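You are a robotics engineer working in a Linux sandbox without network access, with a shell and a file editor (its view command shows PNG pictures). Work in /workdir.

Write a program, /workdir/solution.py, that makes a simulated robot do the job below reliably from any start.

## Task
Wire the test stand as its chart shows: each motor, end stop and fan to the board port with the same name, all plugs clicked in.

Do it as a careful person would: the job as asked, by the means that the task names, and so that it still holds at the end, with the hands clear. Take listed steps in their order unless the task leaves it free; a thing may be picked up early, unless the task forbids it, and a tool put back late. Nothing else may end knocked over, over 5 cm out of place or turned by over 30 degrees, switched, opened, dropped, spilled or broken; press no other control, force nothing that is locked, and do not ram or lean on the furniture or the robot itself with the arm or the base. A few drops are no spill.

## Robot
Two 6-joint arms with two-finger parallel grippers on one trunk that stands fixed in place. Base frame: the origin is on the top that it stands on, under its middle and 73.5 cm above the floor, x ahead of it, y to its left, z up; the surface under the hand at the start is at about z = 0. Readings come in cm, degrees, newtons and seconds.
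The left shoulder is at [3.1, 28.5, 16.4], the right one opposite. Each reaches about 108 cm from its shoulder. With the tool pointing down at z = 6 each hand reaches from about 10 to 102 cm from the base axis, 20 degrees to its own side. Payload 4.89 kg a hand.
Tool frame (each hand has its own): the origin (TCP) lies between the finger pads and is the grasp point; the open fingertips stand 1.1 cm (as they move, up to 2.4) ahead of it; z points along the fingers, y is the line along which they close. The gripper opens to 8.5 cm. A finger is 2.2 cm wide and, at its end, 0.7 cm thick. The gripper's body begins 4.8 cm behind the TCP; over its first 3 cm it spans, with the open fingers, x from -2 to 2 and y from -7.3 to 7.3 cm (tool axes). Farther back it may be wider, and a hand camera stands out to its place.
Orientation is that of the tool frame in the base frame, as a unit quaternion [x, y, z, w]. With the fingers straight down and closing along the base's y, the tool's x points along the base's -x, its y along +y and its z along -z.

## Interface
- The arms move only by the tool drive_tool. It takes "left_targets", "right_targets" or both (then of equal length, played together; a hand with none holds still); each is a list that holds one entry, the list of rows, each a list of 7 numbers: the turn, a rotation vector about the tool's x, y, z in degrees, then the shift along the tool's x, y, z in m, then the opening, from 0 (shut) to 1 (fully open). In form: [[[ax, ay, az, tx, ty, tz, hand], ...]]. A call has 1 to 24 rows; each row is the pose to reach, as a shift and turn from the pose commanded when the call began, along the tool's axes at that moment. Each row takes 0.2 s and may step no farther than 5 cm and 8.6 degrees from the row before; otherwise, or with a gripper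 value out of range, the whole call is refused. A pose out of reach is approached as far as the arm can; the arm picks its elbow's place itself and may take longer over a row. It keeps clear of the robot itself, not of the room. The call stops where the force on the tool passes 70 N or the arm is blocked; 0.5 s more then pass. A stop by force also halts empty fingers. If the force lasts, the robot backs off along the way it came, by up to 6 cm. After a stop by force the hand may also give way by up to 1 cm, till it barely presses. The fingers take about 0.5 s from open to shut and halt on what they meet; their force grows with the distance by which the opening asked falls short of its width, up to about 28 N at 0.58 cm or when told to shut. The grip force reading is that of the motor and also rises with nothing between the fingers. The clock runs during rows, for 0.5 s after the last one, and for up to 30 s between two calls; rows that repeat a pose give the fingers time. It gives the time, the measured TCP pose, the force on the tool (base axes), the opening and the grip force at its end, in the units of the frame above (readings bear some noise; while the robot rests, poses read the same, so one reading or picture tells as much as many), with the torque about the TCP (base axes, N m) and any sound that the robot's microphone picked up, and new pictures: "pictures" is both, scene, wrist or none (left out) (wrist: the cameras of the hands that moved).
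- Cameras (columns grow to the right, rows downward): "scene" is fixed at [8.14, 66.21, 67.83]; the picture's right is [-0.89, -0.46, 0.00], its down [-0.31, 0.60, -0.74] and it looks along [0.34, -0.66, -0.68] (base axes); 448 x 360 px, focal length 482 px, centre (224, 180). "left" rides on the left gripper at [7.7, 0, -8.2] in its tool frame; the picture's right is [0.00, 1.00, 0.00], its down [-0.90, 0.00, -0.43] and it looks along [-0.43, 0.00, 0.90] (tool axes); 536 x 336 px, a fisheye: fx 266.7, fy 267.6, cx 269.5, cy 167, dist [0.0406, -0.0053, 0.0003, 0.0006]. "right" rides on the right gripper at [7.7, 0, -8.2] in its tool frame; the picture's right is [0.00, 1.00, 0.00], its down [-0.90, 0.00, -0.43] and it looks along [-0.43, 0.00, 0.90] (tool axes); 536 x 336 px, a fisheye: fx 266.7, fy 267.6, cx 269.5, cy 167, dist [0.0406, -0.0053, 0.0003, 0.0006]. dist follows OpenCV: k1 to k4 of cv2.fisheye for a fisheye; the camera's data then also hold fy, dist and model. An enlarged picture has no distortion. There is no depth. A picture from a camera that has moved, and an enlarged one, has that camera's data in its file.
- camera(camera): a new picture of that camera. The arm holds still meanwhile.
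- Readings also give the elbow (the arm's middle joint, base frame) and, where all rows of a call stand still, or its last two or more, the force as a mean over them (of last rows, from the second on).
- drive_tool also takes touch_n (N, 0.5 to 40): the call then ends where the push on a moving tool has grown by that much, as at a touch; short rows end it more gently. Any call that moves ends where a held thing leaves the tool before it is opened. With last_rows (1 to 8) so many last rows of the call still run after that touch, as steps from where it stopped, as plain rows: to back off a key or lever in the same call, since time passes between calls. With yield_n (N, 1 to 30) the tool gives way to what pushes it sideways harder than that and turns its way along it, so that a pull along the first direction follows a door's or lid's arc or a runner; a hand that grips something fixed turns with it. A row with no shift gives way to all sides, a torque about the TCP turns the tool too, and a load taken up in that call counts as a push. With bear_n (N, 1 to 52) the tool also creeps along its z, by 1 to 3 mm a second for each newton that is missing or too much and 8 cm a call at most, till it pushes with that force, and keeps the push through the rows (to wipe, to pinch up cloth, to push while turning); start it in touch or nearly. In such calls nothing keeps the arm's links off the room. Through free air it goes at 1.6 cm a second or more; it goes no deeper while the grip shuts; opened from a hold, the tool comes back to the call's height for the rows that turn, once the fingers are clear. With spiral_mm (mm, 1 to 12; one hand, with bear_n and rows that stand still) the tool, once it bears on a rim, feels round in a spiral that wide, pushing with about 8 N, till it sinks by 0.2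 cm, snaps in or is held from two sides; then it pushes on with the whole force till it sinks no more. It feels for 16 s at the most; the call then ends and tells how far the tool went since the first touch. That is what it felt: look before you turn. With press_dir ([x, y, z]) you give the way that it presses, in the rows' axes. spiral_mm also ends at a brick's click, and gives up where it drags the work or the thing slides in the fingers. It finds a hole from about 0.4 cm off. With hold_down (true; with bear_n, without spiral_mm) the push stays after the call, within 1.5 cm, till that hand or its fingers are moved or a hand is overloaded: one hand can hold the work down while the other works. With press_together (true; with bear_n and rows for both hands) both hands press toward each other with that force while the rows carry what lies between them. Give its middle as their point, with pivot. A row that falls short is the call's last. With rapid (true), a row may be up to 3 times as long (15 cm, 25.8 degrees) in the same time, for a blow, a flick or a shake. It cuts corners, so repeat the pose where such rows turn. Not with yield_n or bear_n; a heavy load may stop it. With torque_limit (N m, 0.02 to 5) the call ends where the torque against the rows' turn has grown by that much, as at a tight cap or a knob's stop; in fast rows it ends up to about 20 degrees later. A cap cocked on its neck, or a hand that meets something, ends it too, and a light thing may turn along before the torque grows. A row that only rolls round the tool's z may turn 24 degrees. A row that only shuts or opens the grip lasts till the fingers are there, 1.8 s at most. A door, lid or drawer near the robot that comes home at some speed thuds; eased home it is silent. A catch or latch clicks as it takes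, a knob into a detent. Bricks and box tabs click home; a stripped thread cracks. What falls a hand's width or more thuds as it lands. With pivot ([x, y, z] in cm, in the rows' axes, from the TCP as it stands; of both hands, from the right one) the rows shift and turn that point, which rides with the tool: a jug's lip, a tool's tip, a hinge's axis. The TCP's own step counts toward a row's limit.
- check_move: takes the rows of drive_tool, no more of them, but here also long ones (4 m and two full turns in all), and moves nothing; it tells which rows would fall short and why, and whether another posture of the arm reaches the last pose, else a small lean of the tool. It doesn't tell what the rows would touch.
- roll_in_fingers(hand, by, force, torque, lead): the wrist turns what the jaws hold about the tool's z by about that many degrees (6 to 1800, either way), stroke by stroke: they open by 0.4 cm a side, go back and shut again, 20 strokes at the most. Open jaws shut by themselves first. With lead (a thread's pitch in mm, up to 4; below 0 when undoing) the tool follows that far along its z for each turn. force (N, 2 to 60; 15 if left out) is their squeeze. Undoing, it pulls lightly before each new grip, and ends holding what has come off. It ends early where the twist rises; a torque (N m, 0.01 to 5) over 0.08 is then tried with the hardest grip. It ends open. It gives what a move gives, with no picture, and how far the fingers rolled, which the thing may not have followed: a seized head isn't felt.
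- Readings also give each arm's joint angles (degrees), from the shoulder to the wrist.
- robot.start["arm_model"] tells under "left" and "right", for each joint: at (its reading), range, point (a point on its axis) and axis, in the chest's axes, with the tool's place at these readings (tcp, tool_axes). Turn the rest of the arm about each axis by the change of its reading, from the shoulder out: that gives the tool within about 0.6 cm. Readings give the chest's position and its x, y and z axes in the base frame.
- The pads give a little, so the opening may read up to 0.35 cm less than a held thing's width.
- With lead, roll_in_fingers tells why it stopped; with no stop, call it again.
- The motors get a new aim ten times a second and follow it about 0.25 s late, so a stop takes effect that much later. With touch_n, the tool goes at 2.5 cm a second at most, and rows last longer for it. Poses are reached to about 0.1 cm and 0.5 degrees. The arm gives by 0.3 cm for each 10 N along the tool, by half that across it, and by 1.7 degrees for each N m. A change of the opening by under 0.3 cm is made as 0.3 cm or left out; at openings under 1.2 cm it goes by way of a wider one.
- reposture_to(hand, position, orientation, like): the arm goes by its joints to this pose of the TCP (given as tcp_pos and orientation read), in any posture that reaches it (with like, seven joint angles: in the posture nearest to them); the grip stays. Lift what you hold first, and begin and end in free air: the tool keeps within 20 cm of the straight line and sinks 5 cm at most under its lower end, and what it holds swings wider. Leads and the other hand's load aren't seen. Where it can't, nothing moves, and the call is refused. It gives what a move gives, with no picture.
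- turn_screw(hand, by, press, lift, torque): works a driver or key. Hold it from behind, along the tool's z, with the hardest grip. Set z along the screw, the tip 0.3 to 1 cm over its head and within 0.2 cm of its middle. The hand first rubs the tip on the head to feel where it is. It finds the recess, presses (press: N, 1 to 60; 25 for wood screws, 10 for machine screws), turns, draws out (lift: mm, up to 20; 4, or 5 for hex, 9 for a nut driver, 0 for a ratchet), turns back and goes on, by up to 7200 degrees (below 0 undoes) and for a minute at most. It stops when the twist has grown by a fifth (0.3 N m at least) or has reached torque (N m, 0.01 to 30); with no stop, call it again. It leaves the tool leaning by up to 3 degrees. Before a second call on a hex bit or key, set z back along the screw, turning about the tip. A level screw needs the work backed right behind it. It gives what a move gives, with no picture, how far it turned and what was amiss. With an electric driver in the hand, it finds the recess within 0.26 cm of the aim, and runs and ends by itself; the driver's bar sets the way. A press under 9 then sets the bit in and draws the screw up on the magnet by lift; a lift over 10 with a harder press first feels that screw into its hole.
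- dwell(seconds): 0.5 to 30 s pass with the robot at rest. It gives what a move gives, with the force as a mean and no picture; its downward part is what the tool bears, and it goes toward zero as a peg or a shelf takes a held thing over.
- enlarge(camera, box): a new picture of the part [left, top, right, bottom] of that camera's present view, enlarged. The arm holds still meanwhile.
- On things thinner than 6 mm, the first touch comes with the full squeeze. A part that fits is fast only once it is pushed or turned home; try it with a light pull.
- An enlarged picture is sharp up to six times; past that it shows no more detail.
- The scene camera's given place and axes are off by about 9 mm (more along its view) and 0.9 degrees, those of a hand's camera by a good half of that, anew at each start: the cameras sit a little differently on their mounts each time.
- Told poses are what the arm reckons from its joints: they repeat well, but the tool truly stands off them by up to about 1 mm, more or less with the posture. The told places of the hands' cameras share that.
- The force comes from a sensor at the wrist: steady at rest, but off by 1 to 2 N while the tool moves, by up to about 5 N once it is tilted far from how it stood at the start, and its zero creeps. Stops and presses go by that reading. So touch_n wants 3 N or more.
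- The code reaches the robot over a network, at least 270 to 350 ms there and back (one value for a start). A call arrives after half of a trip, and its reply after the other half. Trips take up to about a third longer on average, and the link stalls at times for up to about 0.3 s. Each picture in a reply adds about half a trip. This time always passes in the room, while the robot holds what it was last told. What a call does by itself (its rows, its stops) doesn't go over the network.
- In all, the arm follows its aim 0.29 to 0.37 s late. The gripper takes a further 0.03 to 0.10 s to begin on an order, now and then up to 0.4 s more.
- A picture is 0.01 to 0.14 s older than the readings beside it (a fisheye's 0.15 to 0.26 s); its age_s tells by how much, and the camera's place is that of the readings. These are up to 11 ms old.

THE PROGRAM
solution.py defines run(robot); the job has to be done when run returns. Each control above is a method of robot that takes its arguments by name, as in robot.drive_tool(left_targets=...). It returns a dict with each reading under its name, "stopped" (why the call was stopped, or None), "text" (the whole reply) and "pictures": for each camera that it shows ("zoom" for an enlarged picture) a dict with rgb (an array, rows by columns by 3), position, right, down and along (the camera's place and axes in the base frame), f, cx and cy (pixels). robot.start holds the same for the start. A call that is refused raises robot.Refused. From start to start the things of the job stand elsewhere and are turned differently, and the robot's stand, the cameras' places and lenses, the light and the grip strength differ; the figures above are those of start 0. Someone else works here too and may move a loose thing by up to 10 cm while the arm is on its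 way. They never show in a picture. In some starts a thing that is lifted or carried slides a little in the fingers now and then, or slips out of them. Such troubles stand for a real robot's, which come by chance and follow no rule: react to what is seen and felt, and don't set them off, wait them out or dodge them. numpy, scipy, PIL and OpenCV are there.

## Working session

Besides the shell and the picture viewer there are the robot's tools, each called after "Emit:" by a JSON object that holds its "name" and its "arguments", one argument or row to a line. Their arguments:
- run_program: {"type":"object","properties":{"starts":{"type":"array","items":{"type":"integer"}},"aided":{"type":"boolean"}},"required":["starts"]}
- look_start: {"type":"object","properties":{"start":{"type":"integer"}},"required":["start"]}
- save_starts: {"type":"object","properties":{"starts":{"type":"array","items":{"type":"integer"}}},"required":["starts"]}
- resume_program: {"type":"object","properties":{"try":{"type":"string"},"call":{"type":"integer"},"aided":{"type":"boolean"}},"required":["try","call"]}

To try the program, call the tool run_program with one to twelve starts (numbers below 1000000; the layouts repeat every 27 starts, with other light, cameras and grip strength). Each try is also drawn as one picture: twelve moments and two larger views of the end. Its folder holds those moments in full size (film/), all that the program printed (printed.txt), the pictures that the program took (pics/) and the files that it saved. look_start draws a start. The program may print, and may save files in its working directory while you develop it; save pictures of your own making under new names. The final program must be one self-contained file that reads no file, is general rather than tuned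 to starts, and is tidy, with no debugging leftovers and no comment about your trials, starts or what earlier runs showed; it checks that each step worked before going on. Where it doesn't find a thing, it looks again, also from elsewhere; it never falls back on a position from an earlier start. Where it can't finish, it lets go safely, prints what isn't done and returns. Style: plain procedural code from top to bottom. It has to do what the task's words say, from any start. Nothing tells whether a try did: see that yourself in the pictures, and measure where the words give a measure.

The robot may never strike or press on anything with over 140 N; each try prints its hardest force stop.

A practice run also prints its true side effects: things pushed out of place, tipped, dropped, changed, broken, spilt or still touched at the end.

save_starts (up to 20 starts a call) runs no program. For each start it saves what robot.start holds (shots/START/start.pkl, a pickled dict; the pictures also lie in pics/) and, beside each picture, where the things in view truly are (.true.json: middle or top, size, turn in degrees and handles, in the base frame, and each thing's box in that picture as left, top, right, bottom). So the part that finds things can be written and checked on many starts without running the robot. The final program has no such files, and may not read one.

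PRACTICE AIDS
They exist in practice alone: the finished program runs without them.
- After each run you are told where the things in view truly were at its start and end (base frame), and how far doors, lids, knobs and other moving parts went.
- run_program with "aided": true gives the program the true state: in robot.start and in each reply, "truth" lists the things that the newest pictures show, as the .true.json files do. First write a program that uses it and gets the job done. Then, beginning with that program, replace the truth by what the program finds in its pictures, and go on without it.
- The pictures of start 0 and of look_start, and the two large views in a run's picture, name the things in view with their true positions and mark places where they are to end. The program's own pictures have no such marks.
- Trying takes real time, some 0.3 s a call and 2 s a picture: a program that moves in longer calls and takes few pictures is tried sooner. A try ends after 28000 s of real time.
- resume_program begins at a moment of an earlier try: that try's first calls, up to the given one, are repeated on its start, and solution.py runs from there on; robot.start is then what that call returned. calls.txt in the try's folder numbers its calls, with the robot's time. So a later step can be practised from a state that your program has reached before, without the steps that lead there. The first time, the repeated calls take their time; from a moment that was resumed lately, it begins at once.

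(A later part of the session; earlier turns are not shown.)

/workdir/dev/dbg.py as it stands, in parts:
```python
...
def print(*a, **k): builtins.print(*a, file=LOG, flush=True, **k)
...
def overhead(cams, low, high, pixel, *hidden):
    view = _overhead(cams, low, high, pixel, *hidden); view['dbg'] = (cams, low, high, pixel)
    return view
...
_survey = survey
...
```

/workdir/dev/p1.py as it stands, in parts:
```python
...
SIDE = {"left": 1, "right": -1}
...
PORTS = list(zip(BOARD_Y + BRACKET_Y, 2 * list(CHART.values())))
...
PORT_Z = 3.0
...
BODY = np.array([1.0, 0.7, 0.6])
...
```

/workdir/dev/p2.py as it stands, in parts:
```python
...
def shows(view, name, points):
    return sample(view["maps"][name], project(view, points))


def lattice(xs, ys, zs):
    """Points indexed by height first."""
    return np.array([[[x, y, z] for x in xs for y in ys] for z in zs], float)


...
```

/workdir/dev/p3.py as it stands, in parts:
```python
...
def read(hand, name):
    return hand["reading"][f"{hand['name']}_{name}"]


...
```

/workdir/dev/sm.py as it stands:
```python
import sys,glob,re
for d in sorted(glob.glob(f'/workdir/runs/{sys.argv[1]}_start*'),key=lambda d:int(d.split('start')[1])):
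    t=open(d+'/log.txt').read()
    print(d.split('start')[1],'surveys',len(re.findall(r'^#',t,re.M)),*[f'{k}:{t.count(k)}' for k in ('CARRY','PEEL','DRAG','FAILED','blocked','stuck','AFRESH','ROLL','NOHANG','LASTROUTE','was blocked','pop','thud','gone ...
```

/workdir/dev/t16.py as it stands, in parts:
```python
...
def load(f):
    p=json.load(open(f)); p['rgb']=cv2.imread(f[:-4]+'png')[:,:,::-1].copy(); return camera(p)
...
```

Emit:
{"name": "run_program", "arguments": {
  "starts": [110,137,124,131,158,132,109,120,123,114,121,151]
}}

```text
start 110: the program ran to its end; ended at 1664 s after 864 calls; force stops 0; side effects: none; picture: runs/033_start110/film.png
truly, at the start (base frame, cm): red fan lead middle [23.4, 11.6, 0.2]; red lead plug middle [33.0, 12.4, 0.6], turned -97.0 degrees; red lead plug middle [32.5, 8.6, 0.6], turned -97.0 degrees; yellow end stop lead middle [21.8, -15.9, 0.2]; yellow lead plug middle [30.8, -19.1, 0.6], turned -121.0 degrees; yellow lead plug middle [28.8, -22.4, 0.6], turned -121.0 degrees; black motor lead middle [28.6, 0.8, 0.2]; black lead plug middle [37.9, 3.1, 0.6], turned -87.0 degrees; black lead plug middle [38.1, -0.7, 0.6], turned -87.0 degrees; black motor lead middle [24.7, 23.3, 0.3]; black lead plug middle [32.2, 29.5, 0.6], turned -61.0 degrees; black lead plug middle [33.8, 26.0, 0.6], turned -60.0 degrees; black motor lead middle [20.9, -6.6, 0.2]; black lead plug middle [29.7, -2.6, 0.6], turned -77.0 degrees; black lead plug middle [30.5, -6.3, 0.6], turned -77.0 degrees; black motor lead middle [24.5, -31.2, 0.2]
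truly, at the end (base frame, cm): red fan lead middle [34.5, 18.7, 1.8]; red lead plug middle [42.6, 28.4, 3.0], turned -90.0 degrees; red lead plug middle [42.6, 9.2, 3.0], turned -91.0 degrees; yellow end stop lead middle [34.4, -18.8, 1.6]; yellow lead plug middle [42.6, -10.0, 3.0], turned -89.0 degrees; yellow lead plug middle [42.6, -27.8, 3.0], turned -90.0 degrees; black motor lead middle [33.9, 6.9, 1.4]; black lead plug middle [42.6, 14.3, 3.0], turned -87.0 degrees; black lead plug middle [42.6, -0.4, 3.0], turned -90.0 degrees; black motor lead middle [34.1, 10.9, 1.6]; black lead plug middle [42.6, 19.2, 3.0], turned -90.0 degrees; black lead plug middle [42.5, 2.8, 3.0], turned -92.0 degrees; black motor lead middle [33.9, -11.0, 1.4]; black lead plug middle [42.6, -3.6, 3.0], turned -90.0 degrees; black lead plug middle [42.5, -18.4, 3.0], turned -92.0 degrees; black motor lead middle [34.1, -15.0, 1.6]

start 137: the program ran to its end; ended at 2245 s after 1166 calls; force stops 0; side effects: none; picture: runs/033_start137/film.png
truly, at the start (base frame, cm): red fan lead middle [23.4, 11.6, 0.2]; red lead plug middle [33.0, 12.4, 0.6], turned -97.0 degrees; red lead plug middle [32.5, 8.6, 0.6], turned -97.0 degrees; yellow end stop lead middle [21.8, -15.9, 0.2]; yellow lead plug middle [30.8, -19.1, 0.6], turned -121.0 degrees; yellow lead plug middle [28.8, -22.4, 0.6], turned -121.0 degrees; black motor lead middle [28.6, 0.8, 0.2]; black lead plug middle [37.9, 3.1, 0.6], turned -87.0 degrees; black lead plug middle [38.1, -0.7, 0.6], turned -87.0 degrees; black motor lead middle [24.7, 23.3, 0.3]; black lead plug middle [32.2, 29.5, 0.6], turned -61.0 degrees; black lead plug middle [33.8, 26.0, 0.6], turned -60.0 degrees;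 black motor lead middle [20.9, -6.6, 0.2]; black lead plug middle [29.7, -2.6, 0.6], turned -77.0 degrees; black lead plug middle [30.5, -6.3, 0.6], turned -77.0 degrees; black motor lead middle [24.5, -31.2, 0.2]
truly, at the end (base frame, cm): red fan lead middle [34.5, 19.8, 2.4]; red lead plug middle [42.5, 28.3, 3.0], turned -87.0 degrees; red lead plug middle [42.6, 9.3, 3.0], turned -93.0 degrees; yellow end stop lead middle [34.4, -18.8, 1.5]; yellow lead plug middle [42.6, -10.0, 3.0], turned -89.0 degrees; yellow lead plug middle [42.6, -27.8, 3.0], turned -91.0 degrees; black motor lead middle [34.0, 7.0, 1.4]; black lead plug middle [42.6, 14.4, 3.0], turned -90.0 degrees; black lead plug middle [42.6, -0.4, 3.0], turned -90.0 degrees; black motor lead middle [34.2, -15.3, 1.8]; black lead plug middle [42.6, -6.8, 3.0], turned -90.0 degrees; black lead plug middle [42.6, -23.2, 3.0], turned -90.0 degrees; black motor lead middle [34.1, 10.8, 1.7]; black lead plug middle [42.6, 19.2, 3.0], turned -89.0 degrees; black lead plug middle [42.6, 2.8, 3.0], turned -91.0 degrees; black motor lead middle [34.0, -11.1, 1.5]

start 124: the program ran to its end; ended at 1613 s after 811 calls; force stops 0; side effects: none; picture: runs/033_start124/film.png
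truly, at the start (base frame, cm): red fan lead middle [29.1, 6.2, 0.4]; red lead plug middle [36.8, 11.8, 0.6], turned -71.0 degrees; red lead plug middle [38.7, 8.0, 0.6], turned -65.0 degrees; yellow end stop lead middle [18.9, -24.3, 0.2]; yellow lead plug middle [26.7, -18.8, 0.6], turned -66.0 degrees; yellow lead plug middle [28.3, -22.3, 0.6], turned -66.0 degrees; black motor lead middle [27.0, 4.6, 0.3]; black lead plug middle [36.5, 4.1, 0.6], turned -107.0 degrees; black lead plug middle [35.6, 0.2, 0.6], turned -103.0 degrees; black motor lead middle [19.3, 23.3, 0.2]; black lead plug middle [27.8, 27.6, 0.6], turned -75.0 degrees; black lead plug middle [28.9, 23.9, 0.6], turned -75.0 degrees; black motor lead middle [21.5, -6.3, 0.2]; black lead plug middle [31.1, -5.7, 0.6], turned -97.0 degrees; black lead plug middle [30.6, -9.4, 0.6], turned -97.0 degrees; black motor lead middle [24.4, -32.6, 0.2]
truly, at the end (base frame, cm): red fan lead middle [34.7, 18.4, 1.7]; red lead plug middle [42.5, 28.4, 3.0], turned -90.0 degrees; red lead plug middle [42.6, 9.2, 3.0], turned -90.0 degrees; yellow end stop lead middle [34.4, -18.8, 1.5]; yellow lead plug middle [42.6, -10.0, 3.0], turned -90.0 degrees; yellow lead plug middle [42.6, -27.8, 3.0], turned -90.0 degrees; black motor lead middle [34.0, 6.8, 1.4]; black lead plug middle [42.6, 14.4, 3.0], turned -89.0 degrees; black lead plug middle [42.6, -0.4, 3.0], turned -91.0 degrees; black motor lead middle [34.1, 10.9, 1.6]; black lead plug middle [42.5, 19.2, 3.0], turned -89.0 degrees; black lead plug middle [42.6, 2.8, 3.0], turned -90.0 degrees; black motor lead middle [33.9, -11.0, 1.4]; black lead plug middle [42.6, -3.6, 3.0], turned -90.0 degrees; black lead plug middle [42.6, -18.4, 3.0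], turned -91.0 degrees; black motor lead middle [34.1, -15.0, 1.6]

start 131: the program ran to its end; ended at 1826 s after 967 calls; force stops 0; side effects: none; picture: runs/033_start131/film.png
truly, at the start (base frame, cm): red fan lead middle [25.1, -0.6, 0.2]; red lead plug middle [34.7, 0.7, 0.6], turned -94.0 degrees; red lead plug middle [34.4, -3.1, 0.6], turned -94.0 degrees; yellow end stop lead middle [19.9, -29.3, 0.4]; yellow lead plug middle [30.1, -31.2, 0.6], turned -109.0 degrees; yellow lead plug middle [27.0, -34.7, 0.6], turned -109.0 degrees; black motor lead middle [21.2, -8.6, 0.2]; black lead plug middle [30.6, -6.8, 0.6], turned -91.0 degrees; black lead plug middle [30.6, -10.6, 0.6], turned -91.0 degrees; black motor lead middle [29.6, 21.6, 0.2]; black lead plug middle [39.1, 20.1, 0.6], turned -111.0 degrees; black lead plug middle [37.7, 16.5, 0.6], turned -111.0 degrees; black motor lead middle [29.2, -18.5, 0.2]; black lead plug middle [37.6, -17.5, 0.6], turned -71.0 degrees; black lead plug middle [38.8, -21.0, 0.6], turned -71.0 degrees; black motor lead middle [24.9, -41.1, 0.2]
truly, at the end (base frame, cm): red fan lead middle [34.5, 8.7, 1.7]; red lead plug middle [42.6, 18.4, 3.0], turned -90.0 degrees; red lead plug middle [42.6, -0.8, 3.0], turned -90.0 degrees; yellow end stop lead middle [34.4, -28.8, 1.6]; yellow lead plug middle [42.6, -20.0, 3.0], turned -91.0 degrees; yellow lead plug middle [42.7, -37.8, 3.0], turned -90.0 degrees; black motor lead middle [34.0, -3.0, 1.5]; black lead plug middle [42.6, 4.4, 3.0], turned -90.0 degrees; black lead plug middle [42.6, -10.4, 3.0], turned -90.0 degrees; black motor lead middle [34.2, 0.9, 1.6]; black lead plug middle [42.6, 9.2, 3.0], turned -90.0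 degrees; black lead plug middle [42.6, -7.2, 3.0], turned -90.0 degrees; black motor lead middle [34.3, -19.9, 1.4]; black lead plug middle [42.6, -13.6, 3.0], turned -89.0 degrees; black lead plug middle [42.7, -28.4, 3.0], turned -90.0 degrees; black motor lead middle [34.1, -25.0, 1.6]

start 158: the program ran to its end; ended at 1453 s after 780 calls; force stops 0; side effects: none; picture: runs/033_start158/film.png
truly, at the start (base frame, cm): red fan lead middle [25.1, -0.6, 0.2]; red lead plug middle [34.7, 0.7, 0.6], turned -94.0 degrees; red lead plug middle [34.4, -3.1, 0.6], turned -94.0 degrees; yellow end stop lead middle [19.9, -29.3, 0.4]; yellow lead plug middle [30.0, -31.2, 0.6], turned -109.0 degrees; yellow lead plug middle [27.0, -34.7, 0.6], turned -109.0 degrees; black motor lead middle [21.2, -8.6, 0.2]; black lead plug middle [30.6, -6.8, 0.6], turned -91.0 degrees; black lead plug middle [30.6, -10.6, 0.6], turned -91.0 degrees; black motor lead middle [29.6, 21.6, 0.2]; black lead plug middle [39.1, 20.0, 0.6], turned -111.0 degrees; black lead plug middle [37.7, 16.5, 0.6], turned -111.0 degrees; black motor lead middle [29.2, -18.5, 0.2]; black lead plug middle [37.5, -17.5, 0.6], turned -71.0 degrees; black lead plug middle [38.8, -21.0, 0.6], turned -71.0 degrees; black motor lead middle [24.9, -41.2, 0.2]
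truly, at the end (base frame, cm): red fan lead middle [34.5, 8.7, 1.8]; red lead plug middle [42.6, 18.4, 3.0], turned -90.0 degrees; red lead plug middle [42.6, -0.8, 3.0], turned -91.0 degrees; yellow end stop lead middle [34.4, -28.8, 1.5]; yellow lead plug middle [42.6, -20.0, 3.0], turned -89.0 degrees; yellow lead plug middle [42.6, -37.8, 3.0], turned -90.0 degrees; black motor lead middle [33.9, -3.1, 1.5]; black lead plug middle [42.6, 4.4, 3.0], turned -88.0 degrees; black lead plug middle [42.6, -10.4, 3.0], turned -90.0 degrees; black motor lead middle [34.1, 1.0, 1.6]; black lead plug middle [42.6, 9.2, 3.0], turned -90.0 degrees; black lead plug middle [42.6, -7.1, 3.0], turned -93.0 degrees; black motor lead middle [34.3, -20.0, 1.4]; black lead plug middle [42.6, -13.6, 3.0], turned -89.0 degrees; black lead plug middle [42.6, -28.4, 3.0], turned -90.0 degrees; black motor lead middle [34.1, -25.1, 1.6]

start 132: the program ran to its end; ended at 1817 s after 892 calls; force stops 0; side effects: none; picture: runs/033_start132/film.png
truly, at the start (base frame, cm): red fan lead middle [18.4, 10.6, 0.3]; red lead plug middle [27.6, 8.9, 0.6], turned -110.0 degrees; red lead plug middle [27.0, 6.6, 0.6], turned -105.0 degrees; yellow end stop lead middle [19.1, -25.1, 0.4]; yellow lead plug middle [26.2, -19.1, 0.6], turned -65.0 degrees; yellow lead plug middle [28.3, -21.9, 0.6], turned -62.0 degrees; black motor lead middle [24.1, 4.1, 0.2]; black lead plug middle [33.8, 4.9, 0.6], turned -103.0 degrees; black lead plug middle [33.0, 1.2, 0.6], turned -103.0 degrees; black motor lead middle [24.6, 32.0, 0.2]; black lead plug middle [34.2, 31.5, 0.6], turned -105.0 degrees; black lead plug middle [33.2, 27.8, 0.6], turned -105.0 degrees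; black motor lead middle [29.5, -8.1, 0.2]; black lead plug middle [38.9, -7.5, 0.6], turned -92.0 degrees; black lead plug middle [38.7, -11.3, 0.6], turned -92.0 degrees; black motor lead middle [23.3, -28.3, 0.2]
truly, at the end (base frame, cm): red fan lead middle [36.3, 18.8, 2.8]; red lead plug middle [42.6, 28.4, 3.0], turned 90.0 degrees; red lead plug middle [42.6, 9.2, 3.0], turned -91.0 degrees; yellow end stop lead middle [34.4, -18.8, 1.6]; yellow lead plug middle [42.6, -10.0, 3.0], turned -89.0 degrees; yellow lead plug middle [42.6, -27.8, 3.0], turned -90.0 degrees; black motor lead middle [34.1, 6.6, 1.3]; black lead plug middle [42.6, 14.4, 3.0], turned -89.0 degrees; black lead plug middle [42.6, -0.4, 3.0], turned -91.0 degrees; black motor lead middle [34.1, 11.0, 1.6]; black lead plug middle [42.6, 19.2, 3.0], turned -90.0 degrees; black lead plug middle [42.6, 2.8, 3.0], turned -91.0 degrees; black motor lead middle [34.0, -10.8, 1.4]; black lead plug middle [42.6, -3.6, 3.0], turned -89.0 degrees; black lead plug middle [42.6, -18.4, 3.0], turned -90.0 degrees; black motor lead middle [34.1, -15.0, 1.6]

start 109: the program ran to its end; ended at 1540 s after 763 calls; force stops 0; side effects: none; picture: runs/033_start109/film.png
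truly, at the start (base frame, cm): red fan lead middle [20.9, 10.3, 0.4]; red lead plug middle [30.3, 12.7, 0.6], turned -85.0 degrees; red lead plug middle [30.4, 8.9, 0.6], turned -86.0 degrees; yellow end stop lead middle [20.0, -26.3, 0.3]; yellow lead plug middle [28.1, -21.8, 0.6], turned -75.0 degrees; yellow lead plug middle [29.8, -25.2, 0.6], turned -75.0 degrees; black motor lead middle [25.0, 4.8, 0.3]; black lead plug middle [34.3, 3.4, 0.6], turned -109.0 degrees; black lead plug middle [33.4, -0.1, 0.6], turned -109.0 degrees; black motor lead middle [28.1, 30.2, 0.2]; black lead plug middle [37.4, 32.8, 0.6], turned -86.0 degrees; black lead plug middle [37.7, 29.0, 0.6], turned -86.0 degrees; black motor lead middle [28.0, -3.2, 0.2]; black lead plug middle [37.5, -4.4, 0.6], turned -108.0 degrees; black lead plug middle [36.3, -8.0, 0.6], turned -108.0 degrees; black motor lead middle [13.0, -24.5, 0.2]
truly, at the end (base frame, cm): red fan lead middle [34.5, 19.0, 1.8]; red lead plug middle [42.6, 28.4, 3.0], turned -90.0 degrees; red lead plug middle [42.6, 9.2, 3.0], turned -90.0 degrees; yellow end stop lead middle [34.4, -18.8, 1.6]; yellow lead plug middle [42.6, -10.0, 3.0], turned -90.0 degrees; yellow lead plug middle [42.6, -27.8, 3.0], turned -90.0 degrees; black motor lead middle [34.0, 7.0, 1.4]; black lead plug middle [42.6, 14.4, 3.0], turned -89.0 degrees; black lead plug middle [42.6, -0.4, 3.0], turned -91.0 degrees; black motor lead middle [34.0, 10.9, 1.6]; black lead plug middle [42.6, 19.1, 3.0], turned -87.0 degrees; black lead plug middle [42.6, 2.8, 3.0], turned -91.0 degrees; black motor lead middle [34.0, -11.1, 1.5]; black lead plug middle [42.6, -3.6, 3.0], turned -89.0 degrees; black lead plug middle [42.6, -18.4,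 3.0], turned -91.0 degrees; black motor lead middle [34.1, -15.0, 1.7]

start 120: the program ran to its end; ended at 1537 s after 772 calls; force stops 0; side effects: none; picture: runs/033_start120/film.png
truly, at the start (base frame, cm): red fan lead middle [26.8, 20.1, 0.2]; red lead plug middle [36.4, 21.4, 0.6], turned -94.0 degrees; red lead plug middle [36.1, 17.6, 0.6], turned -94.0 degrees; yellow end stop lead middle [29.6, -8.2, 0.3]; yellow lead plug middle [39.0, -10.2, 0.6], turned -113.0 degrees; yellow lead plug middle [37.4, -13.6, 0.6], turned -113.0 degrees; black motor lead middle [20.5, 12.6, 0.2]; black lead plug middle [30.1, 13.8, 0.6], turned -94.0 degrees; black lead plug middle [29.8, 10.0, 0.6], turned -94.0 degrees; black motor lead middle [27.0, 34.8, 0.4]; black lead plug middle [34.2, 40.9, 0.6], turned -67.0 degrees; black lead plug middle [36.5, 37.0, 0.6], turned -65.0 degrees; black motor lead middle [29.9, 6.2, 0.2]; black lead plug middle [37.1, 12.6, 0.6], turned -62.0 degrees; black lead plug middle [38.9, 9.3, 0.6], turned -62.0 degrees; black motor lead middle [24.9, -26.6, 0.2]
truly, at the end (base frame, cm): red fan lead middle [34.6, 28.8, 1.8]; red lead plug middle [42.6, 38.4, 3.0], turned -90.0 degrees; red lead plug middle [42.6, 19.2, 3.0], turned -91.0 degrees; yellow end stop lead middle [34.3, -8.7, 1.4]; yellow lead plug middle [42.6, 0.0, 3.0], turned -89.0 degrees; yellow lead plug middle [42.5, -17.8, 3.0], turned -92.0 degrees; black motor lead middle [34.0, 17.1, 1.4]; black lead plug middle [42.6, 24.4, 3.0], turned -89.0 degrees; black lead plug middle [42.6, 9.6, 3.0], turned -91.0 degrees; black motor lead middle [34.1, 21.0, 1.6]; black lead plug middle [42.6, 29.2, 3.0], turned -89.0 degrees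; black lead plug middle [42.6, 12.9, 3.0], turned -93.0 degrees; black motor lead middle [33.9, -1.2, 1.4]; black lead plug middle [42.6, 6.4, 3.0], turned -88.0 degrees; black lead plug middle [42.6, -8.3, 3.0], turned -94.0 degrees; black motor lead middle [34.1, -5.0, 1.6]

start 123: the program ran to its end; ended at 1384 s after 709 calls; force stops 0; side effects: none; picture: runs/033_start123/film.png
truly, at the start (base frame, cm): red fan lead middle [19.8, 10.7, 0.2]; red lead plug middle [29.5, 10.4, 0.6], turned -100.0 degrees; red lead plug middle [28.6, 7.3, 0.6], turned -102.0 degrees; yellow end stop lead middle [29.6, -27.0, 0.4]; yellow lead plug middle [38.0, -22.2, 0.6], turned -72.0 degrees; yellow lead plug middle [38.9, -25.7, 0.6], turned -69.0 degrees; black motor lead middle [29.4, 5.3, 0.2]; black lead plug middle [39.0, 7.8, 0.6], turned -108.0 degrees; black lead plug middle [37.8, 4.2, 0.6], turned -108.0 degrees; black motor lead middle [24.9, 26.3, 0.2]; black lead plug middle [34.4, 27.1, 0.6], turned -96.0 degrees; black lead plug middle [34.0, 23.3, 0.6], turned -96.0 degrees; black motor lead middle [29.5, -5.5, 0.2]; black lead plug middle [38.8, -8.0, 0.6], turned -116.0 degrees; black lead plug middle [37.1, -11.4, 0.6], turned -116.0 degrees; black motor lead middle [25.3, -32.5, 0.3]
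truly, at the end (base frame, cm): red fan lead middle [34.6, 18.9, 1.8]; red lead plug middle [42.6, 28.4, 3.0], turned -90.0 degrees; red lead plug middle [42.6, 9.2, 3.0], turned -90.0 degrees; yellow end stop lead middle [34.4, -18.9, 1.4]; yellow lead plug middle [42.6, -10.0, 3.0], turned -89.0 degrees; black motor lead middle [34.2, 5.9, 1.5]; black lead plug middle [42.6, 14.4, 3.0], turned -89.0 degrees; black lead plug middle [42.6, -0.4, 3.0], turned -93.0 degrees; black motor lead middle [34.1, 10.9, 1.6]; black lead plug middle [42.6, 19.2, 3.0], turned -90.0 degrees; black lead plug middle [42.6, 2.8, 3.0], turned -91.0 degrees; black motor lead middle [34.0, -11.0, 1.4]; black lead plug middle [42.6, -3.6, 3.0], turned -89.0 degrees; black lead plug middle [42.6, -18.4, 3.0], turned -90.0 degrees; yellow end stop lead middle [34.3, 14.8, 1.6]; yellow lead plug middle [42.6, 23.8, 3.0], turned -89.0 degrees

start 114: the program ran to its end; ended at 1534 s after 805 calls; force stops 0; side effects: none; picture: runs/033_start114/film.png
truly, at the start (base frame, cm): red fan lead middle [30.0, 14.1, 0.2]; red lead plug middle [39.5, 15.4, 0.6], turned -94.0 degrees; red lead plug middle [39.3, 11.6, 0.6], turned -93.0 degrees; yellow end stop lead middle [25.1, -17.6, 0.4]; yellow lead plug middle [33.9, -21.9, 0.6], turned -128.0 degrees; yellow lead plug middle [31.2, -24.8, 0.6], turned -123.0 degrees; black motor lead middle [24.8, -0.5, 0.4]; black lead plug middle [33.6, 4.2, 0.6], turned -70.0 degrees; black lead plug middle [33.9, 0.6, 0.6], turned -72.0 degrees; black motor lead middle [21.1, 26.4, 0.2]; black lead plug middle [30.7, 25.5, 0.6], turned -106.0 degrees; black lead plug middle [29.6, 21.9, 0.6], turned -106.0 degrees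; black motor lead middle [25.7, -5.9, 0.3]; black lead plug middle [35.0, -4.9, 0.6], turned -96.0 degrees; black lead plug middle [35.1, -8.7, 0.6], turned -96.0 degrees; black motor lead middle [25.7, -32.3, 0.2]
truly, at the end (base frame, cm): red fan lead middle [34.5, 18.6, 1.8]; red lead plug middle [42.6, 28.4, 3.0], turned -90.0 degrees; red lead plug middle [42.6, 9.2, 3.0], turned -90.0 degrees; yellow end stop lead middle [34.6, -17.9, 1.5]; yellow lead plug middle [42.6, -10.0, 3.0], turned -89.0 degrees; yellow lead plug middle [42.6, -27.7, 3.0], turned -93.0 degrees; black motor lead middle [34.0, 6.7, 1.4]; black lead plug middle [42.6, 14.4, 3.0], turned -89.0 degrees; black lead plug middle [42.6, -0.4, 3.0], turned -91.0 degrees; black motor lead middle [34.1, 10.9, 1.6]; black lead plug middle [42.6, 19.2, 3.0], turned -90.0 degrees; black lead plug middle [42.6, 2.9, 3.0], turned -94.0 degrees; black motor lead middle [34.0, -11.2, 1.5]; black lead plug middle [42.6, -3.6, 3.0], turned -89.0 degrees; black lead plug middle [42.6, -18.4, 3.0], turned -91.0 degrees; black motor lead middle [34.1, -15.7, 1.5]

start 121: the program ran to its end; ended at 1692 s after 883 calls; force stops 0; side effects: none; picture: runs/033_start121/film.png
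truly, at the start (base frame, cm): red fan lead middle [21.2, 7.0, 0.3]; red lead plug middle [30.8, 7.8, 0.6], turned -96.0 degrees; red lead plug middle [30.3, 4.0, 0.6], turned -95.0 degrees; yellow end stop lead middle [22.7, -24.3, 0.2]; yellow lead plug middle [32.2, -22.6, 0.6], turned -91.0 degrees; yellow lead plug middle [32.1, -26.4, 0.6], turned -91.0 degrees; black motor lead middle [27.1, 2.1, 0.4]; black lead plug middle [36.7, 0.0, 0.6], turned -123.0 degrees; black lead plug middle [34.6, -3.2, 0.6], turned -123.0 degrees; black motor lead middle [29.7, 23.7, 0.2]; black lead plug middle [39.1, 25.7, 0.6], turned -90.0 degrees; black lead plug middle [39.1, 21.9, 0.6], turned -90.0 degrees; black motor lead middle [29.7, -10.7, 0.2]; black lead plug middle [38.8, -8.1, 0.6], turned -84.0 degrees; black lead plug middle [39.2, -11.9, 0.6], turned -84.0 degrees; black motor lead middle [24.4, -37.5, 0.2]
truly, at the end (base frame, cm): red fan lead middle [34.5, 13.9, 1.7]; red lead plug middle [42.6, 23.4, 3.0], turned -90.0 degrees; red lead plug middle [42.5, 4.2, 3.0], turned -91.0 degrees; yellow end stop lead middle [34.4, -23.8, 1.6]; yellow lead plug middle [42.6, -15.0, 3.0], turned -89.0 degrees; yellow lead plug middle [42.7, -32.8, 3.0], turned -91.0 degrees; black motor lead middle [34.0, 1.5, 1.5]; black lead plug middle [42.6, 9.4, 3.0], turned -89.0 degrees; black lead plug middle [42.6, -5.3, 3.0], turned -91.0 degrees; black motor lead middle [34.1, 6.0, 1.7]; black lead plug middle [42.6, 14.2, 3.0], turned -90.0 degrees; black lead plug middle [42.6, -2.2, 3.0], turned -91.0 degrees; black motor lead middle [33.9, -15.9, 1.5]; black lead plug middle [42.6, -8.6, 3.0], turned -89.0 degrees; black lead plug middle [42.6, -23.3, 3.0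], turned -92.0 degrees; black motor lead middle [34.1, -20.0, 1.6]

start 151: the program ran to its end; ended at 1901 s after 954 calls; force stops 0; side effects: none; picture: runs/033_start151/film.png
truly, at the start (base frame, cm): red fan lead middle [29.1, 6.2, 0.4]; red lead plug middle [36.8, 11.8, 0.6], turned -71.0 degrees; red lead plug middle [38.7, 8.0, 0.6], turned -65.0 degrees; yellow end stop lead middle [18.9, -24.3, 0.2]; yellow lead plug middle [26.7, -18.8, 0.6], turned -66.0 degrees; yellow lead plug middle [28.3, -22.3, 0.6], turned -66.0 degrees; black motor lead middle [27.0, 4.6, 0.3]; black lead plug middle [36.5, 4.1, 0.6], turned -107.0 degrees; black lead plug middle [35.6, 0.2, 0.6], turned -103.0 degrees; black motor lead middle [19.3, 23.3, 0.2]; black lead plug middle [27.8, 27.6, 0.6], turned -75.0 degrees; black lead plug middle [28.9, 23.9, 0.6], turned -75.0 degrees; black motor lead middle [21.5, -6.3, 0.2]; black lead plug middle [31.1, -5.7, 0.6], turned -97.0 degrees; black lead plug middle [30.6, -9.4, 0.6], turned -97.0 degrees; black motor lead middle [24.4, -32.6, 0.2]
truly, at the end (base frame, cm): red fan lead middle [34.7, 18.5, 1.6]; red lead plug middle [42.5, 28.4, 3.0], turned -90.0 degrees; red lead plug middle [42.6, 9.2, 3.0], turned -90.0 degrees; yellow end stop lead middle [34.4, -18.8, 1.6]; yellow lead plug middle [42.6, -10.0, 3.0], turned -89.0 degrees; yellow lead plug middle [42.6, -27.8, 3.0], turned -90.0 degrees; black motor lead middle [34.5, 5.3, 1.4]; black lead plug middle [42.6, 14.4, 3.0], turned -89.0 degrees; black lead plug middle [42.6, -0.4, 3.0], turned -91.0 degrees; black motor lead middle [34.1, 10.8, 1.6]; black lead plug middle [42.6, 19.2, 3.0], turned -89.0 degrees;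 black lead plug middle [42.6, 2.8, 3.0], turned -91.0 degrees; black motor lead middle [33.9, -11.0, 1.4]; black lead plug middle [42.6, -3.6, 3.0], turned -90.0 degrees; black lead plug middle [42.6, -18.4, 3.0], turned -91.0 degrees; black motor lead middle [34.0, -15.0, 1.6]
```

```bash
cd /workdir; python3 dev/sm.py 033; grep -h -E "why|was blocked" runs/033_*/log.txt | cut -c1-170 | sort | uniq -c | sort -rn | head -20
```

```text
109 surveys 28 CARRY:5 PEEL:1 DRAG:7 All leads are wired and clicke
110 surveys 34 CARRY:7 PEEL:3 DRAG:9 FAILED:5 ROLL:1 All leads are wired and clicke
114 surveys 30 CARRY:5 PEEL:2 DRAG:9 All leads are wired and clicke
120 surveys 27 CARRY:4 PEEL:3 DRAG:7 All leads are wired and clicke
121 surveys 34 CARRY:10 DRAG:8 All leads are wired and clicke
123 surveys 24 CARRY:3 PEEL:2 DRAG:5 All leads are wired and clicke
124 surveys 30 CARRY:6 PEEL:1 DRAG:8 All leads are wired and clicke
131 surveys 33 CARRY:3 PEEL:1 DRAG:10 FAILED:2 stuck:4 LASTROUTE:3 pop:1 All leads are wired and clicke
132 surveys 34 CARRY:7 PEEL:3 DRAG:10 FAILED:1 ROLL:1 All leads are wired and clicke
137 surveys 61 CARRY:7 PEEL:8 DRAG:15 FAILED:11 ROLL:1 All leads are wired and clicke
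151 surveys 37 CARRY:5 PEEL:2 DRAG:15 FAILED:1 AFRESH:1 pop:1 thud:1 All leads are wired and clicke
158 surveys 26 CARRY:3 PEEL:1 DRAG:7 blocked:2 All leads are wired and clicke
      1    why clock: 912.2
      1    why clock: 890.3
      1    why clock: 658.9
      1    why clock: 576.5
      1    why clock: 482.4
      1    why clock: 1760.2
      1    why clock: 1710.9
      1    why clock: 1709.0
      1    why clock: 1699.1
      1    why clock: 1683.1
      1    why clock: 1667.7
      1    why clock: 1659.8
      1    why clock: 1640.0
      1    why clock: 1455.1
      1    why clock: 1255.9
```

View /workdir/runs/033_start132/film.png

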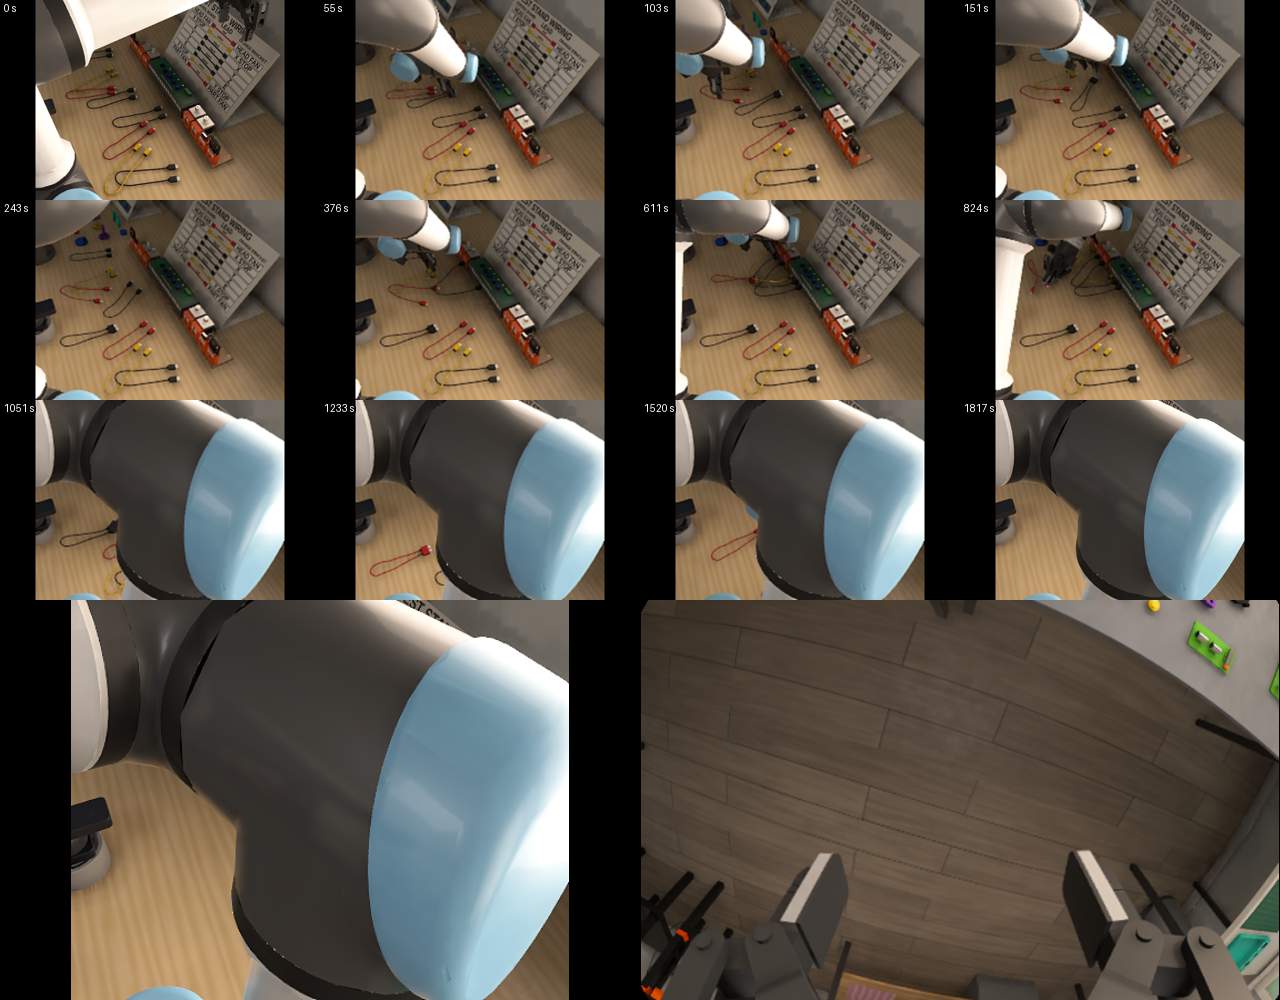

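```bash
cd /workdir; F='^#[0-9]+ (P[bry] \[[^]]*\] [-0-9.]+ [0-9.]+:[0-9]+!|CARRY [^X]*)$'; for s in 131 158 151; do echo == $s; python3 dev/lg.py 033_start$s | grep -v -E "$F" | cut -c1-420; done
```

```text
== 131
#18 j4.8 2.0:[-9 23 64]>21.2 D [-12 18 61] [-12 15 61] heard pop
#19 touch@-4.0,1.6,5.1 stuck 0.42:6 0.85:1 0.89:7 0.89:13 0.90:20 0.93:30 0.93:38 0.94:44 0.88:-1 PRESS 1.6 True touch@-4.0,4.7,5.0 stuck 0.45:7 0.84:2 0.91:9 0.92:14 0.94:23 0.91:30 0.93:36 0.93:42 0.96:48 0.92:1 PRESS 4.8 True nothing 1.02:0 1.27:-0 1.27:-0 PRESS 8.0 False stuck 0.86:5 0.87:11 0.89:18 0.90:24 0.90:31 0.91:37 0.92:45 0.88:2 PRESS 16.4 True touch@-4.2,25.9,5.0 stuck 0.50:-0 0.70:1 0.72:8 0.84:10 0.85
#23 j4.8 2.0:[-9 20 56]>21.2 D [-10 17 60] [-12 14 60] w0.23
#27 j11.2 2.0:[-25 25 0]>11.2 D [-31 25 5] [-35 22 5]
#31 Pr [-19 29 98] 30.4 0.76:10! short@-3.8,-19.6,16.0 why clock: 890.3
#36 D [-16 -9 12] [-22 -7 12]
#37 D [-17 -13 21] [-23 -10 21]
#38 j-1.6 2.0:[-9 -5 -4]>-16.4 D [-20 -1 -20] [-24 -4 -20]
#41 j-1.6 2.0:[-7 -8 -10]>-16.4 D [-10 -7 -38] [-16 -5 -38]
#48 PEEL [-17 -15 46] [-3 -15 36] Py [-14 -19 -18] -8.0 0.81:11!
#57 Pb [-11 -25 -62] -21.2 short@-7.6,-25.1,21.9 why clock: 1455.1 0.87:8!
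#60 j-11.2 3.2:[-12 -16 23]>-30.4 D [-22 -17 -5] [-28 -11 -5] w0.23
#61 j-11.2 1.2:[-17 -18 -46]>-11.2 D [-23 -15 3] [-28 -20 3]
#65 j-11.2 0.0:[-14 -37 -116]>-11.2 LASTROUTE Pr [-14 -37 -116] -11.2 short@-11.0,-22.4,30.3 why clock: 1640.0 w1.4 short@-9.8,-37.2,6.6 why clock: 1659.8 short@-10.0,-37.2,6.7 why clock: 1667.7 XX
#67 j-11.2 0.0:[-9 -38 -63]>-11.2 LASTROUTE Pr [-9 -38 -63] -11.2 short@-9.9,-21.1,31.5 why clock: 1683.1 w1.44 short@-9.0,-37.9,6.3 why clock: 1699.1 short@-9.4,-37.7,9.0 why clock: 1709.0 XX short@-9.6,-37.5,10.6 why clock: 1710.9
#69 j-11.2 8.6:[-8 -39 -57]>-11.2 D [-13 -28 -36] [-14 -22 -36] w0.23
#70 LASTROUTE Pr [-8 -34 -40] -11.2 short@-11.2,-20.1,34.7 why clock: 1760.2 h72 -0.06,0.17,0.10 p10 q0.83 0.94:11!
All leads are wired and clicked in.
== 158
#18 j4.8 2.0:[-9 23 66]>21.2 D [-11 19 61] [-11 15 61] w0.12
#22 j11.2 2.0:[-25 26 0]>11.2 D [-28 25 5] [-33 22 5]
#26 Pr [-19 29 102] 30.4 0.82:12! short@-3.7,-19.7,16.1 why clock: 658.9
#31 D [-16 -9 12] [-22 -7 12]
#32 D [-17 -13 21] [-23 -10 21]
#33 j-1.6 2.0:[-9 -5 -3]>-16.4 D [-19 -1 -19] [-23 -4 -19]
#36 j-1.6 2.0:[-7 -8 -10]>-16.4 D [-10 -7 -39] [-16 -5 -39]
#37 j-1.6 0.0:[-13 -7 -23]>-16.4 Pb [-13 -7 -23] -16.4 w1.39 h39 0.00,0.23,0.07 p2 q0.84 port 0.08,0.04 q0.96 blocked -0.09:-1 0.09:4 0.16:7 0.17:12 0.20:18 0.20:3 h40 0.06,-0.00,-0.01 p2 q0.83 port 0.09,0.04 q0.95 0.73:14!
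#44 j-8.0 0.0:[-14 -19 -17]>-8.0 PEEL [-17 -15 46] [-3 -15 36] Py [-14 -19 -17] -8.0 w1.39 h46 0.00,0.21,0.04 p2 q0.81 port 0.08,0.05 q0.91 blocked -0.06:-0 0.02:4 0.02:12 0.02:18 0.01:4 h47 0.00,-0.04,-0.04 p0 q0.80 port 0.07,0.03 q0.92 0.84:14!
#54 Pb [-11 -25 -65] -21.2 short@-7.4,-25.4,21.2 why clock: 1255.9 0.83:9!
#57 j-11.2 3.2:[-12 -16 25]>-30.4 D [-21 -17 -6] [-28 -11 -6] w0.23
All leads are wired and clicked in.
== 151
#3 D [-7 14 20] [-26 11 20]
#6 PEEL [-10 6 46] [-8 3 36] Pb [-7 6 -16] 16.4 0.87:9!
#9 j1.6 6.0:[-15 1 -67]>1.6 D [-16 4 -67] [-15 10 -67] touch@-16.2,4.4,2.4 w0.0 XX heard thud
#10 j1.6 2.0:[-18 -3 -102]>1.6 D [-17 2 -80] [-14 11 -80] w0.2
#11 j1.6 2.0:[-13 4 -98]>1.6 D [-14 10 -38] [-14 15 -38] w0.2
#12 j1.6 2.0:[-9 9 -78]>1.6 D [-15 15 5] [-20 16 5] w0.16
#13 j1.6 10.0:[-24 16 -150]>1.6 D [-17 27 -10] [-12 26 -10]
#14 AFRESH black 16.4 [-8 16 46 -13 10 36] heard pop 0.91:7! afresh True
#19 j8.0 2.0:[-14 10 -95]>25.8 D [-19 11 -30] [-23 9 -30]
#20 D [-25 7 -47] [-22 -3 -47]
#29 j4.8 2.0:[-7 33 -2]>4.8 D [-12 33 8] [-16 30 8] w0.23
#36 j11.2 1.2:[-23 2 92]>30.4 D [-10 -1 86] [-13 -11 86]
#37 PEEL [-20 -2 46] [-14 21 36] Pr [-20 -2 68] 30.4 0.70:11!
#40 j11.2 2.0:[-15 17 -48]>11.2 D [-18 21 -69] [-21 26 -69]
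#48 j-1.6 2.0:[-25 -9 0]>-16.4 D [-30 -10 5] [-34 -13 5]
#55 j-8.0 2.0:[-17 -19 8]>-8.0 D [-20 -20 10] [-26 -20 10]
#62 j-4.8 2.0:[-8 -30 -2]>-4.8 D [-13 -30 -7] [-17 -27 -7]
#69 j-11.2 2.0:[-17 0 2]>-30.4 D [-23 2 -5] [-27 5 -5]
All leads are wired and clicked in.
```

```bash
cd /workdir; ls runs/033_start131 | grep -v -E "jpg|pkl"; head -c 600 runs/033_start131/calls.txt; echo; grep -h -o -E "stopped[^}]{0,90}" runs/033_*/calls.txt | sed -E 's/[0-9.]+/N/g' | sort | uniq -c | sort -rn | head; cat runs/033_start131/printed.txt | head
```

```text
calls.txt
film
film.png
log.txt
pics
printed.txt
solution.py
1 2.7 s drive_tool
2 6.3 s drive_tool
3 9.8 s drive_tool
4 12.6 s drive_tool
5 12.9 s camera
6 15.9 s drive_tool
7 16.3 s camera
8 19.8 s drive_tool
9 20.1 s enlarge
10 22.8 s drive_tool
11 23.1 s enlarge
12 25.7 s drive_tool
13 26.1 s enlarge
14 28.9 s drive_tool
15 29.2 s enlarge
16 31.6 s drive_tool
17 32.0 s enlarge
18 35.2 s drive_tool
19 35.5 s enlarge
20 36.0 s enlarge
21 45.9 s check_move
22 46.3 s check_move
23 48.7 s drive_tool
24 49.0 s enlarge
25 51.9 s drive_tool
26 53.3 s drive_tool
27 55.9 s drive_tool
28 61.9 s drive_tool
29 77.0 s drive_tool
30 78.7 s drive_tool
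31 80.2 s driv
```

```bash
cd /workdir; F='^#[0-9]+ (P[bry] \[[^]]*\] [-0-9.]+ [0-9.]+:[0-9]+!|CARRY [^X]*)$'; for s in 137 110 132; do echo == $s; python3 dev/lg.py 033_start$s | grep -v -E "$F" | cut -c1-260; done
```

```text
== 137
#11 PEEL [-18 20 46] [-14 12 36] Py [-15 20 -32] 8.0 0.90:16!
#14 j8.0 2.0:[-16 20 74]>25.8 D [-17 16 77] [-11 15 77]
#24 j4.8 1.2:[-11 29 53]>21.2 D [-17 11 -39] [-22 10 -39] touch@-17.4,11.1,2.4 w0.0 XX
#25 j4.8 1.2:[-11 29 52]>21.2 D [-18 13 -37] [-23 11 -37] w0.0 XX
#26 j4.8 1.2:[-11 29 52]>21.2 PEEL [-14 29 46] [-15 17 36] Pb [-11 29 52] 21.2 touch@-12.0,27.8,3.6 w0.0 XX
#28 j4.8 1.2:[-11 29 52]>21.2 PEEL [-14 29 46] [-15 17 36] Pb [-11 29 52] 21.2 touch@-12.0,27.9,3.2 w1.22 touch@-13.5,24.1,3.8 touch@-13.5,24.1,3.8 ROLL None XX
#30 j4.8 0.0:[-11 25 55]>21.2 PEEL [-14 25 46] [-10 7 36] Pb [-11 25 55] 21.2 touch@-10.5,22.9,3.8 w0.0 XX
#32 j4.8 2.0:[-12 -3 -6]>21.2 D [-17 -5 3] [-21 -8 3]
#39 j11.2 2.0:[-17 10 24]>30.4 D [-20 6 32] [-23 2 32]
#40 j11.2 2.0:[-17 10 23]>30.4 D [-22 8 11] [-27 5 11]
#51 j-1.6 2.0:[-20 1 22]>-16.4 D [-26 -2 32] [-27 -6 32]
#64
#65
#66
#67 j-4.8 3.2:[-7 26 15]>-21.2 PEEL [-10 26 46] [-14 -13 36] Pb [-7 26 15] -21.2 touch@-7.3,26.2,3.9 w0.0 XX
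#69 j-11.2 2.0:[-27 -21 2]>-30.4 D [-32 -19 -10] [-35 -15 -10]
#73 j-11.2 8.0:[-25 -17 117]>-11.2 D [-25 -17 -63] [-20 -14 -133]
#77
#78
#79
#80 j-4.8 3.2:[-9 28 50]>-21.2 PEEL [-12 28 46] [-14 -13 36] Pb [-9 28 50] -21.2 touch@-9.0,27.6,3.6 w0.0 XX
#82
#83
#84
#85 j-4.8 3.2:[-8 29 48]>-21.2 PEEL [-11 29 46] [-14 -13 36] Pb [-8 29 48] -21.2 touch@-8.9,27.7,3.4 w1.41 touch@-11.0,28.4,11.5 touch@-11.0,28.4,3.8 XX
#87
#88
#89
#90 j-4.8 1.2:[-9 25 -7]>-4.8 PEEL [-12 25 46] [-14 -13 36] Pb [-9 25 -7] -4.8 w1.41 touch@-11.9,25.2,10.4 touch@-12.1,25.3,3.2 XX
#92
#93
#94 j-4.8 3.2:[-11 28 43]>-21.2 D [-18 23 39] [-26 12 39]
#95 j-4.8 2.0:[-19 19 52]>-21.2 Pb [-19 19 52] -21.2 touch@-20.0,18.1,3.6 w0.0 XX
#97 j-4.8 2.6:[-19 18 48]>-21.2 Pb [-19 18 48] -21.2 touch@-19.5,18.0,3.6 w0.0 XX
#99 j-4.8 3.2:[-18 18 46]>-21.2 D [-24 13 41] [-27 4 41]
#100 j-4.8 2.0:[-22 9 52]>-21.2 D [-31 5 18] [-34 10 18]
#101 j-4.8 2.0:[-22 11 26]>-21.2 D [-34 5 -164] [-34 -1 -164]
#102 j-4.8 2.0:[-24 7 53]>-21.2 D [-28 3 43] [-25 -2 43] w0.19
#103 j-4.8 2.0:[-21 3 50]>-21.2 D [-29 -1 25] [-32 4 25]
All leads are wired and clicked in.
== 110
#11 PEEL [-18 20 46] [-15 13 36] Py [-15 20 -32] 8.0 0.89:9!
#25 j4.8 1.2:[-11 29 54]>21.2 D [-21 13 -76] [-26 12 -76] touch@-21.2,13.3,2.4 w0.0 XX
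#26 D [-26 11 -7] [-32 18 -7]
#27 D [-30 18 0] [-33 24 0]
#28 j4.8 1.2:[-11 29 54]>21.2 D [-18 12 -40] [-22 11 -40] w0.0 XX
#29 j4.8 1.2:[-11 29 54]>21.2 PEEL [-14 29 46] [-14 13 36] Pb [-11 29 54] 21.2 touch@-11.9,27.8,3.2 w0.0 XX
#31 j4.8 0.6:[-11 29 53]>4.8 PEEL [-14 29 46] [-15 8 36] Pb [-11 29 53] 4.8 w1.22 touch@-13.2,23.9,3.6 touch@-13.2,23.9,3.5 ROLL None XX
#33 j4.8 2.0:[-11 25 44]>21.2 D [-17 19 49] [-26 15 49] touch@-17.1,19.3,2.8 w0.0 XX
#34 j4.8 2.0:[-12 25 56]>4.8 D [-16 24 49] [-23 18 49]
#49 j-1.6 2.0:[-12 -5 -2]>-16.4 D [-16 -3 -3] [-21 0 -3]
#68 j-11.2 2.0:[-27 -21 -12]>-30.4 D [-32 -18 -20] [-33 -13 -20]
#72 j-11.2 8.0:[-24 -16 114]>-11.2 D [-24 -16 -66] [-18 -15 -136]
All leads are wired and clicked in.
== 132
#3 D [-20 10 -15] [-27 10 -15]
#6 j1.6 2.0:[-7 11 35]>1.6 D [-9 9 43] [-11 3 43]
#15 PEEL [-16 18 46] [-15 20 36] Py [-13 18 12] 8.0 0.87:13!
#27 j11.2 3.2:[-14 14 -44]>30.4 D [-23 19 -22] [-29 16 -22] w0.2
#28 j11.2 2.0:[-18 14 -28]>30.4 D [-27 16 -8] [-31 11 -8] w0.11
#29 j11.2 2.0:[-24 10 -28]>30.4 D [-34 15 -22] [-35 21 -22]
#30 j11.2 2.0:[-27 14 -50]>30.4 D [-37 22 -25] [-34 27 -25]
#31 j11.2 0.0:[-28 16 -86]>30.4 PEEL [-20 16 46] [-14 21 36] Pr [-28 16 -86] 30.4 w1.2 ROLL True XX
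#33 PEEL [-20 15 46] [-14 21 36] Pr [-24 15 -92] 11.2 0.85:16!
#43 j-1.6 2.0:[-22 -8 0]>-16.4 D [-25 -6 -8] [-27 -1 -8]
#50 j-8.0 2.0:[-8 -20 -12]>-8.0 D [-14 -18 -13] [-18 -15 -13]
#61 j-4.8 2.0:[-8 -30 -2]>-4.8 D [-12 -32 3] [-16 -35 3]
#68 j-11.2 2.0:[-19 -10 12]>-30.4 D [-23 -11 13] [-27 -14 13]
All leads are wired and clicked in.
```

```bash
cd /workdir; cat dev/surv.py; cat > dev/t40.py <<'E'
import glob,pickle,sys
exec(''.join(open(f'/workdir/dev/{p}.py').read() for p in 'p1 p2 p2b p3 p4'.split()))
res={}
for d in sorted(glob.glob('/workdir/runs/033_start*'))+sorted(glob.glob('/workdir/runs/032_start*')):
    fs=sorted(glob.glob(d+'/*_survey.pkl'))
    for f in fs[::3]:
        s=pickle.load(open(f,'rb')); cams,low,high,pixel=s['args']
        view=overhead(cams,low,high,pixel); half=-SIDE[s['name']]
        for y,c in PORTS:
            if y*half>0:
                pts=lattice((-1.7,-1.3,-0.9),y+np.array([-0.4,0,0.4]),[PORT_Z+BODY[2]])
                v=shows(view,c,pts).mean(); u=shows(view,'unseen',pts).mean()
                res.setdefault((c,y in s['plugged']),[]).append((round(float(v),2),round(float(u),1),y,f[14:]))
for k,v in sorted(res.items()):
    v.sort(); a=np.array([x[0] for x in v]); print(k,len(v),np.percentile(a,[0,1,5,50,95,99,100]), v[:2] if k[1] else v[-2:])
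E
time python3 dev/t40.py
```

```text
import sys,glob,cv2,numpy as np
# surv.py RUNDIR '[ids]' [RUNDIR ids ...]
a=sys.argv[1:]; cols=4; sc=0.55; fs=[]
for d,idx in zip(a[::2],a[1::2]):
    idx=eval(idx); g=sorted(glob.glob(f'/workdir/runs/{d}/*_survey.jpg'))
    fs+=g[idx] if isinstance(idx,slice) else [f for f in g if int(f.split('/')[-1][:3]) in idx]
ims=[]
for f in fs:
    i=cv2.imread(f)[30:,150:-150]
    g=np.percentile(i[100:400],70); i=(255*((i/g*0.62).clip(0,1))).astype(np.uint8)
    i=cv2.resize(i,None,fx=sc,fy=sc,interpolation=cv2.INTER_AREA); cv2.putText(i,f.split('/')[-2].split('start')[1]+':'+f.split('/')[-1][:3],(3,14),0,0.5,(255,0,0),2); ims.append(i)
H=min(i.shape[0] for i in ims);W=min(i.shape[1] for i in ims);ims=[i[:H,:W] for i in ims]
while len(ims)%cols: ims.append(ims[0]*0)
cv2.imwrite('/workdir/v/a.png',np.vstack([np.hstack(ims[k:k+cols]) for k in range(0,len(ims),cols)]))
('black', False) 553 [0.   0.   0.   0.02 0.19 0.39 0.52] [(0.52, 0.0, 4.8, '032_start78/013_survey.pkl'), (0.52, 0.0, 4.8, '032_start78/018_survey.pkl')]
('black', True) 567 [0.   0.   0.17 0.77 0.96 1.   1.  ] [(0.0, 1.0, -21.2, '032_start104/068_survey.pkl'), (0.0, 1.0, -21.2, '032_start104/071_survey.pkl')]
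('red', False) 503 [0.   0.   0.   0.   0.17 0.19 0.22] [(0.2, 0.0, 30.4, '032_start97/032_survey.pkl'), (0.22, 0.0, 30.4, '033_start110/031_survey.pkl')]
('red', True) 57 [0. 0. 0. 1. 1. 1. 1.] [(0.0, 0.0, -30.4, '032_start97/098_survey.pkl'), (0.0, 0.0, -30.4, '032_start97/104_survey.pkl')]
('yellow', False) 258 [0.     0.     0.     0.01   0.04   0.0543 0.06  ] [(0.06, 0.0, 8.0, '032_start56/008_survey.pkl'), (0.06, 0.0, 25.8, '033_start151/006_survey.pkl')]
('yellow', True) 302 [0.     0.     0.6515 1.     1.     1.     1.    ] [(0.0, 0.0, -25.8, '032_start97/098_survey.pkl'), (0.0, 0.0, -25.8, '032_start97/104_survey.pkl')]
real	1m2.134s
user	1m2.408s
sys	0m1.619s
```

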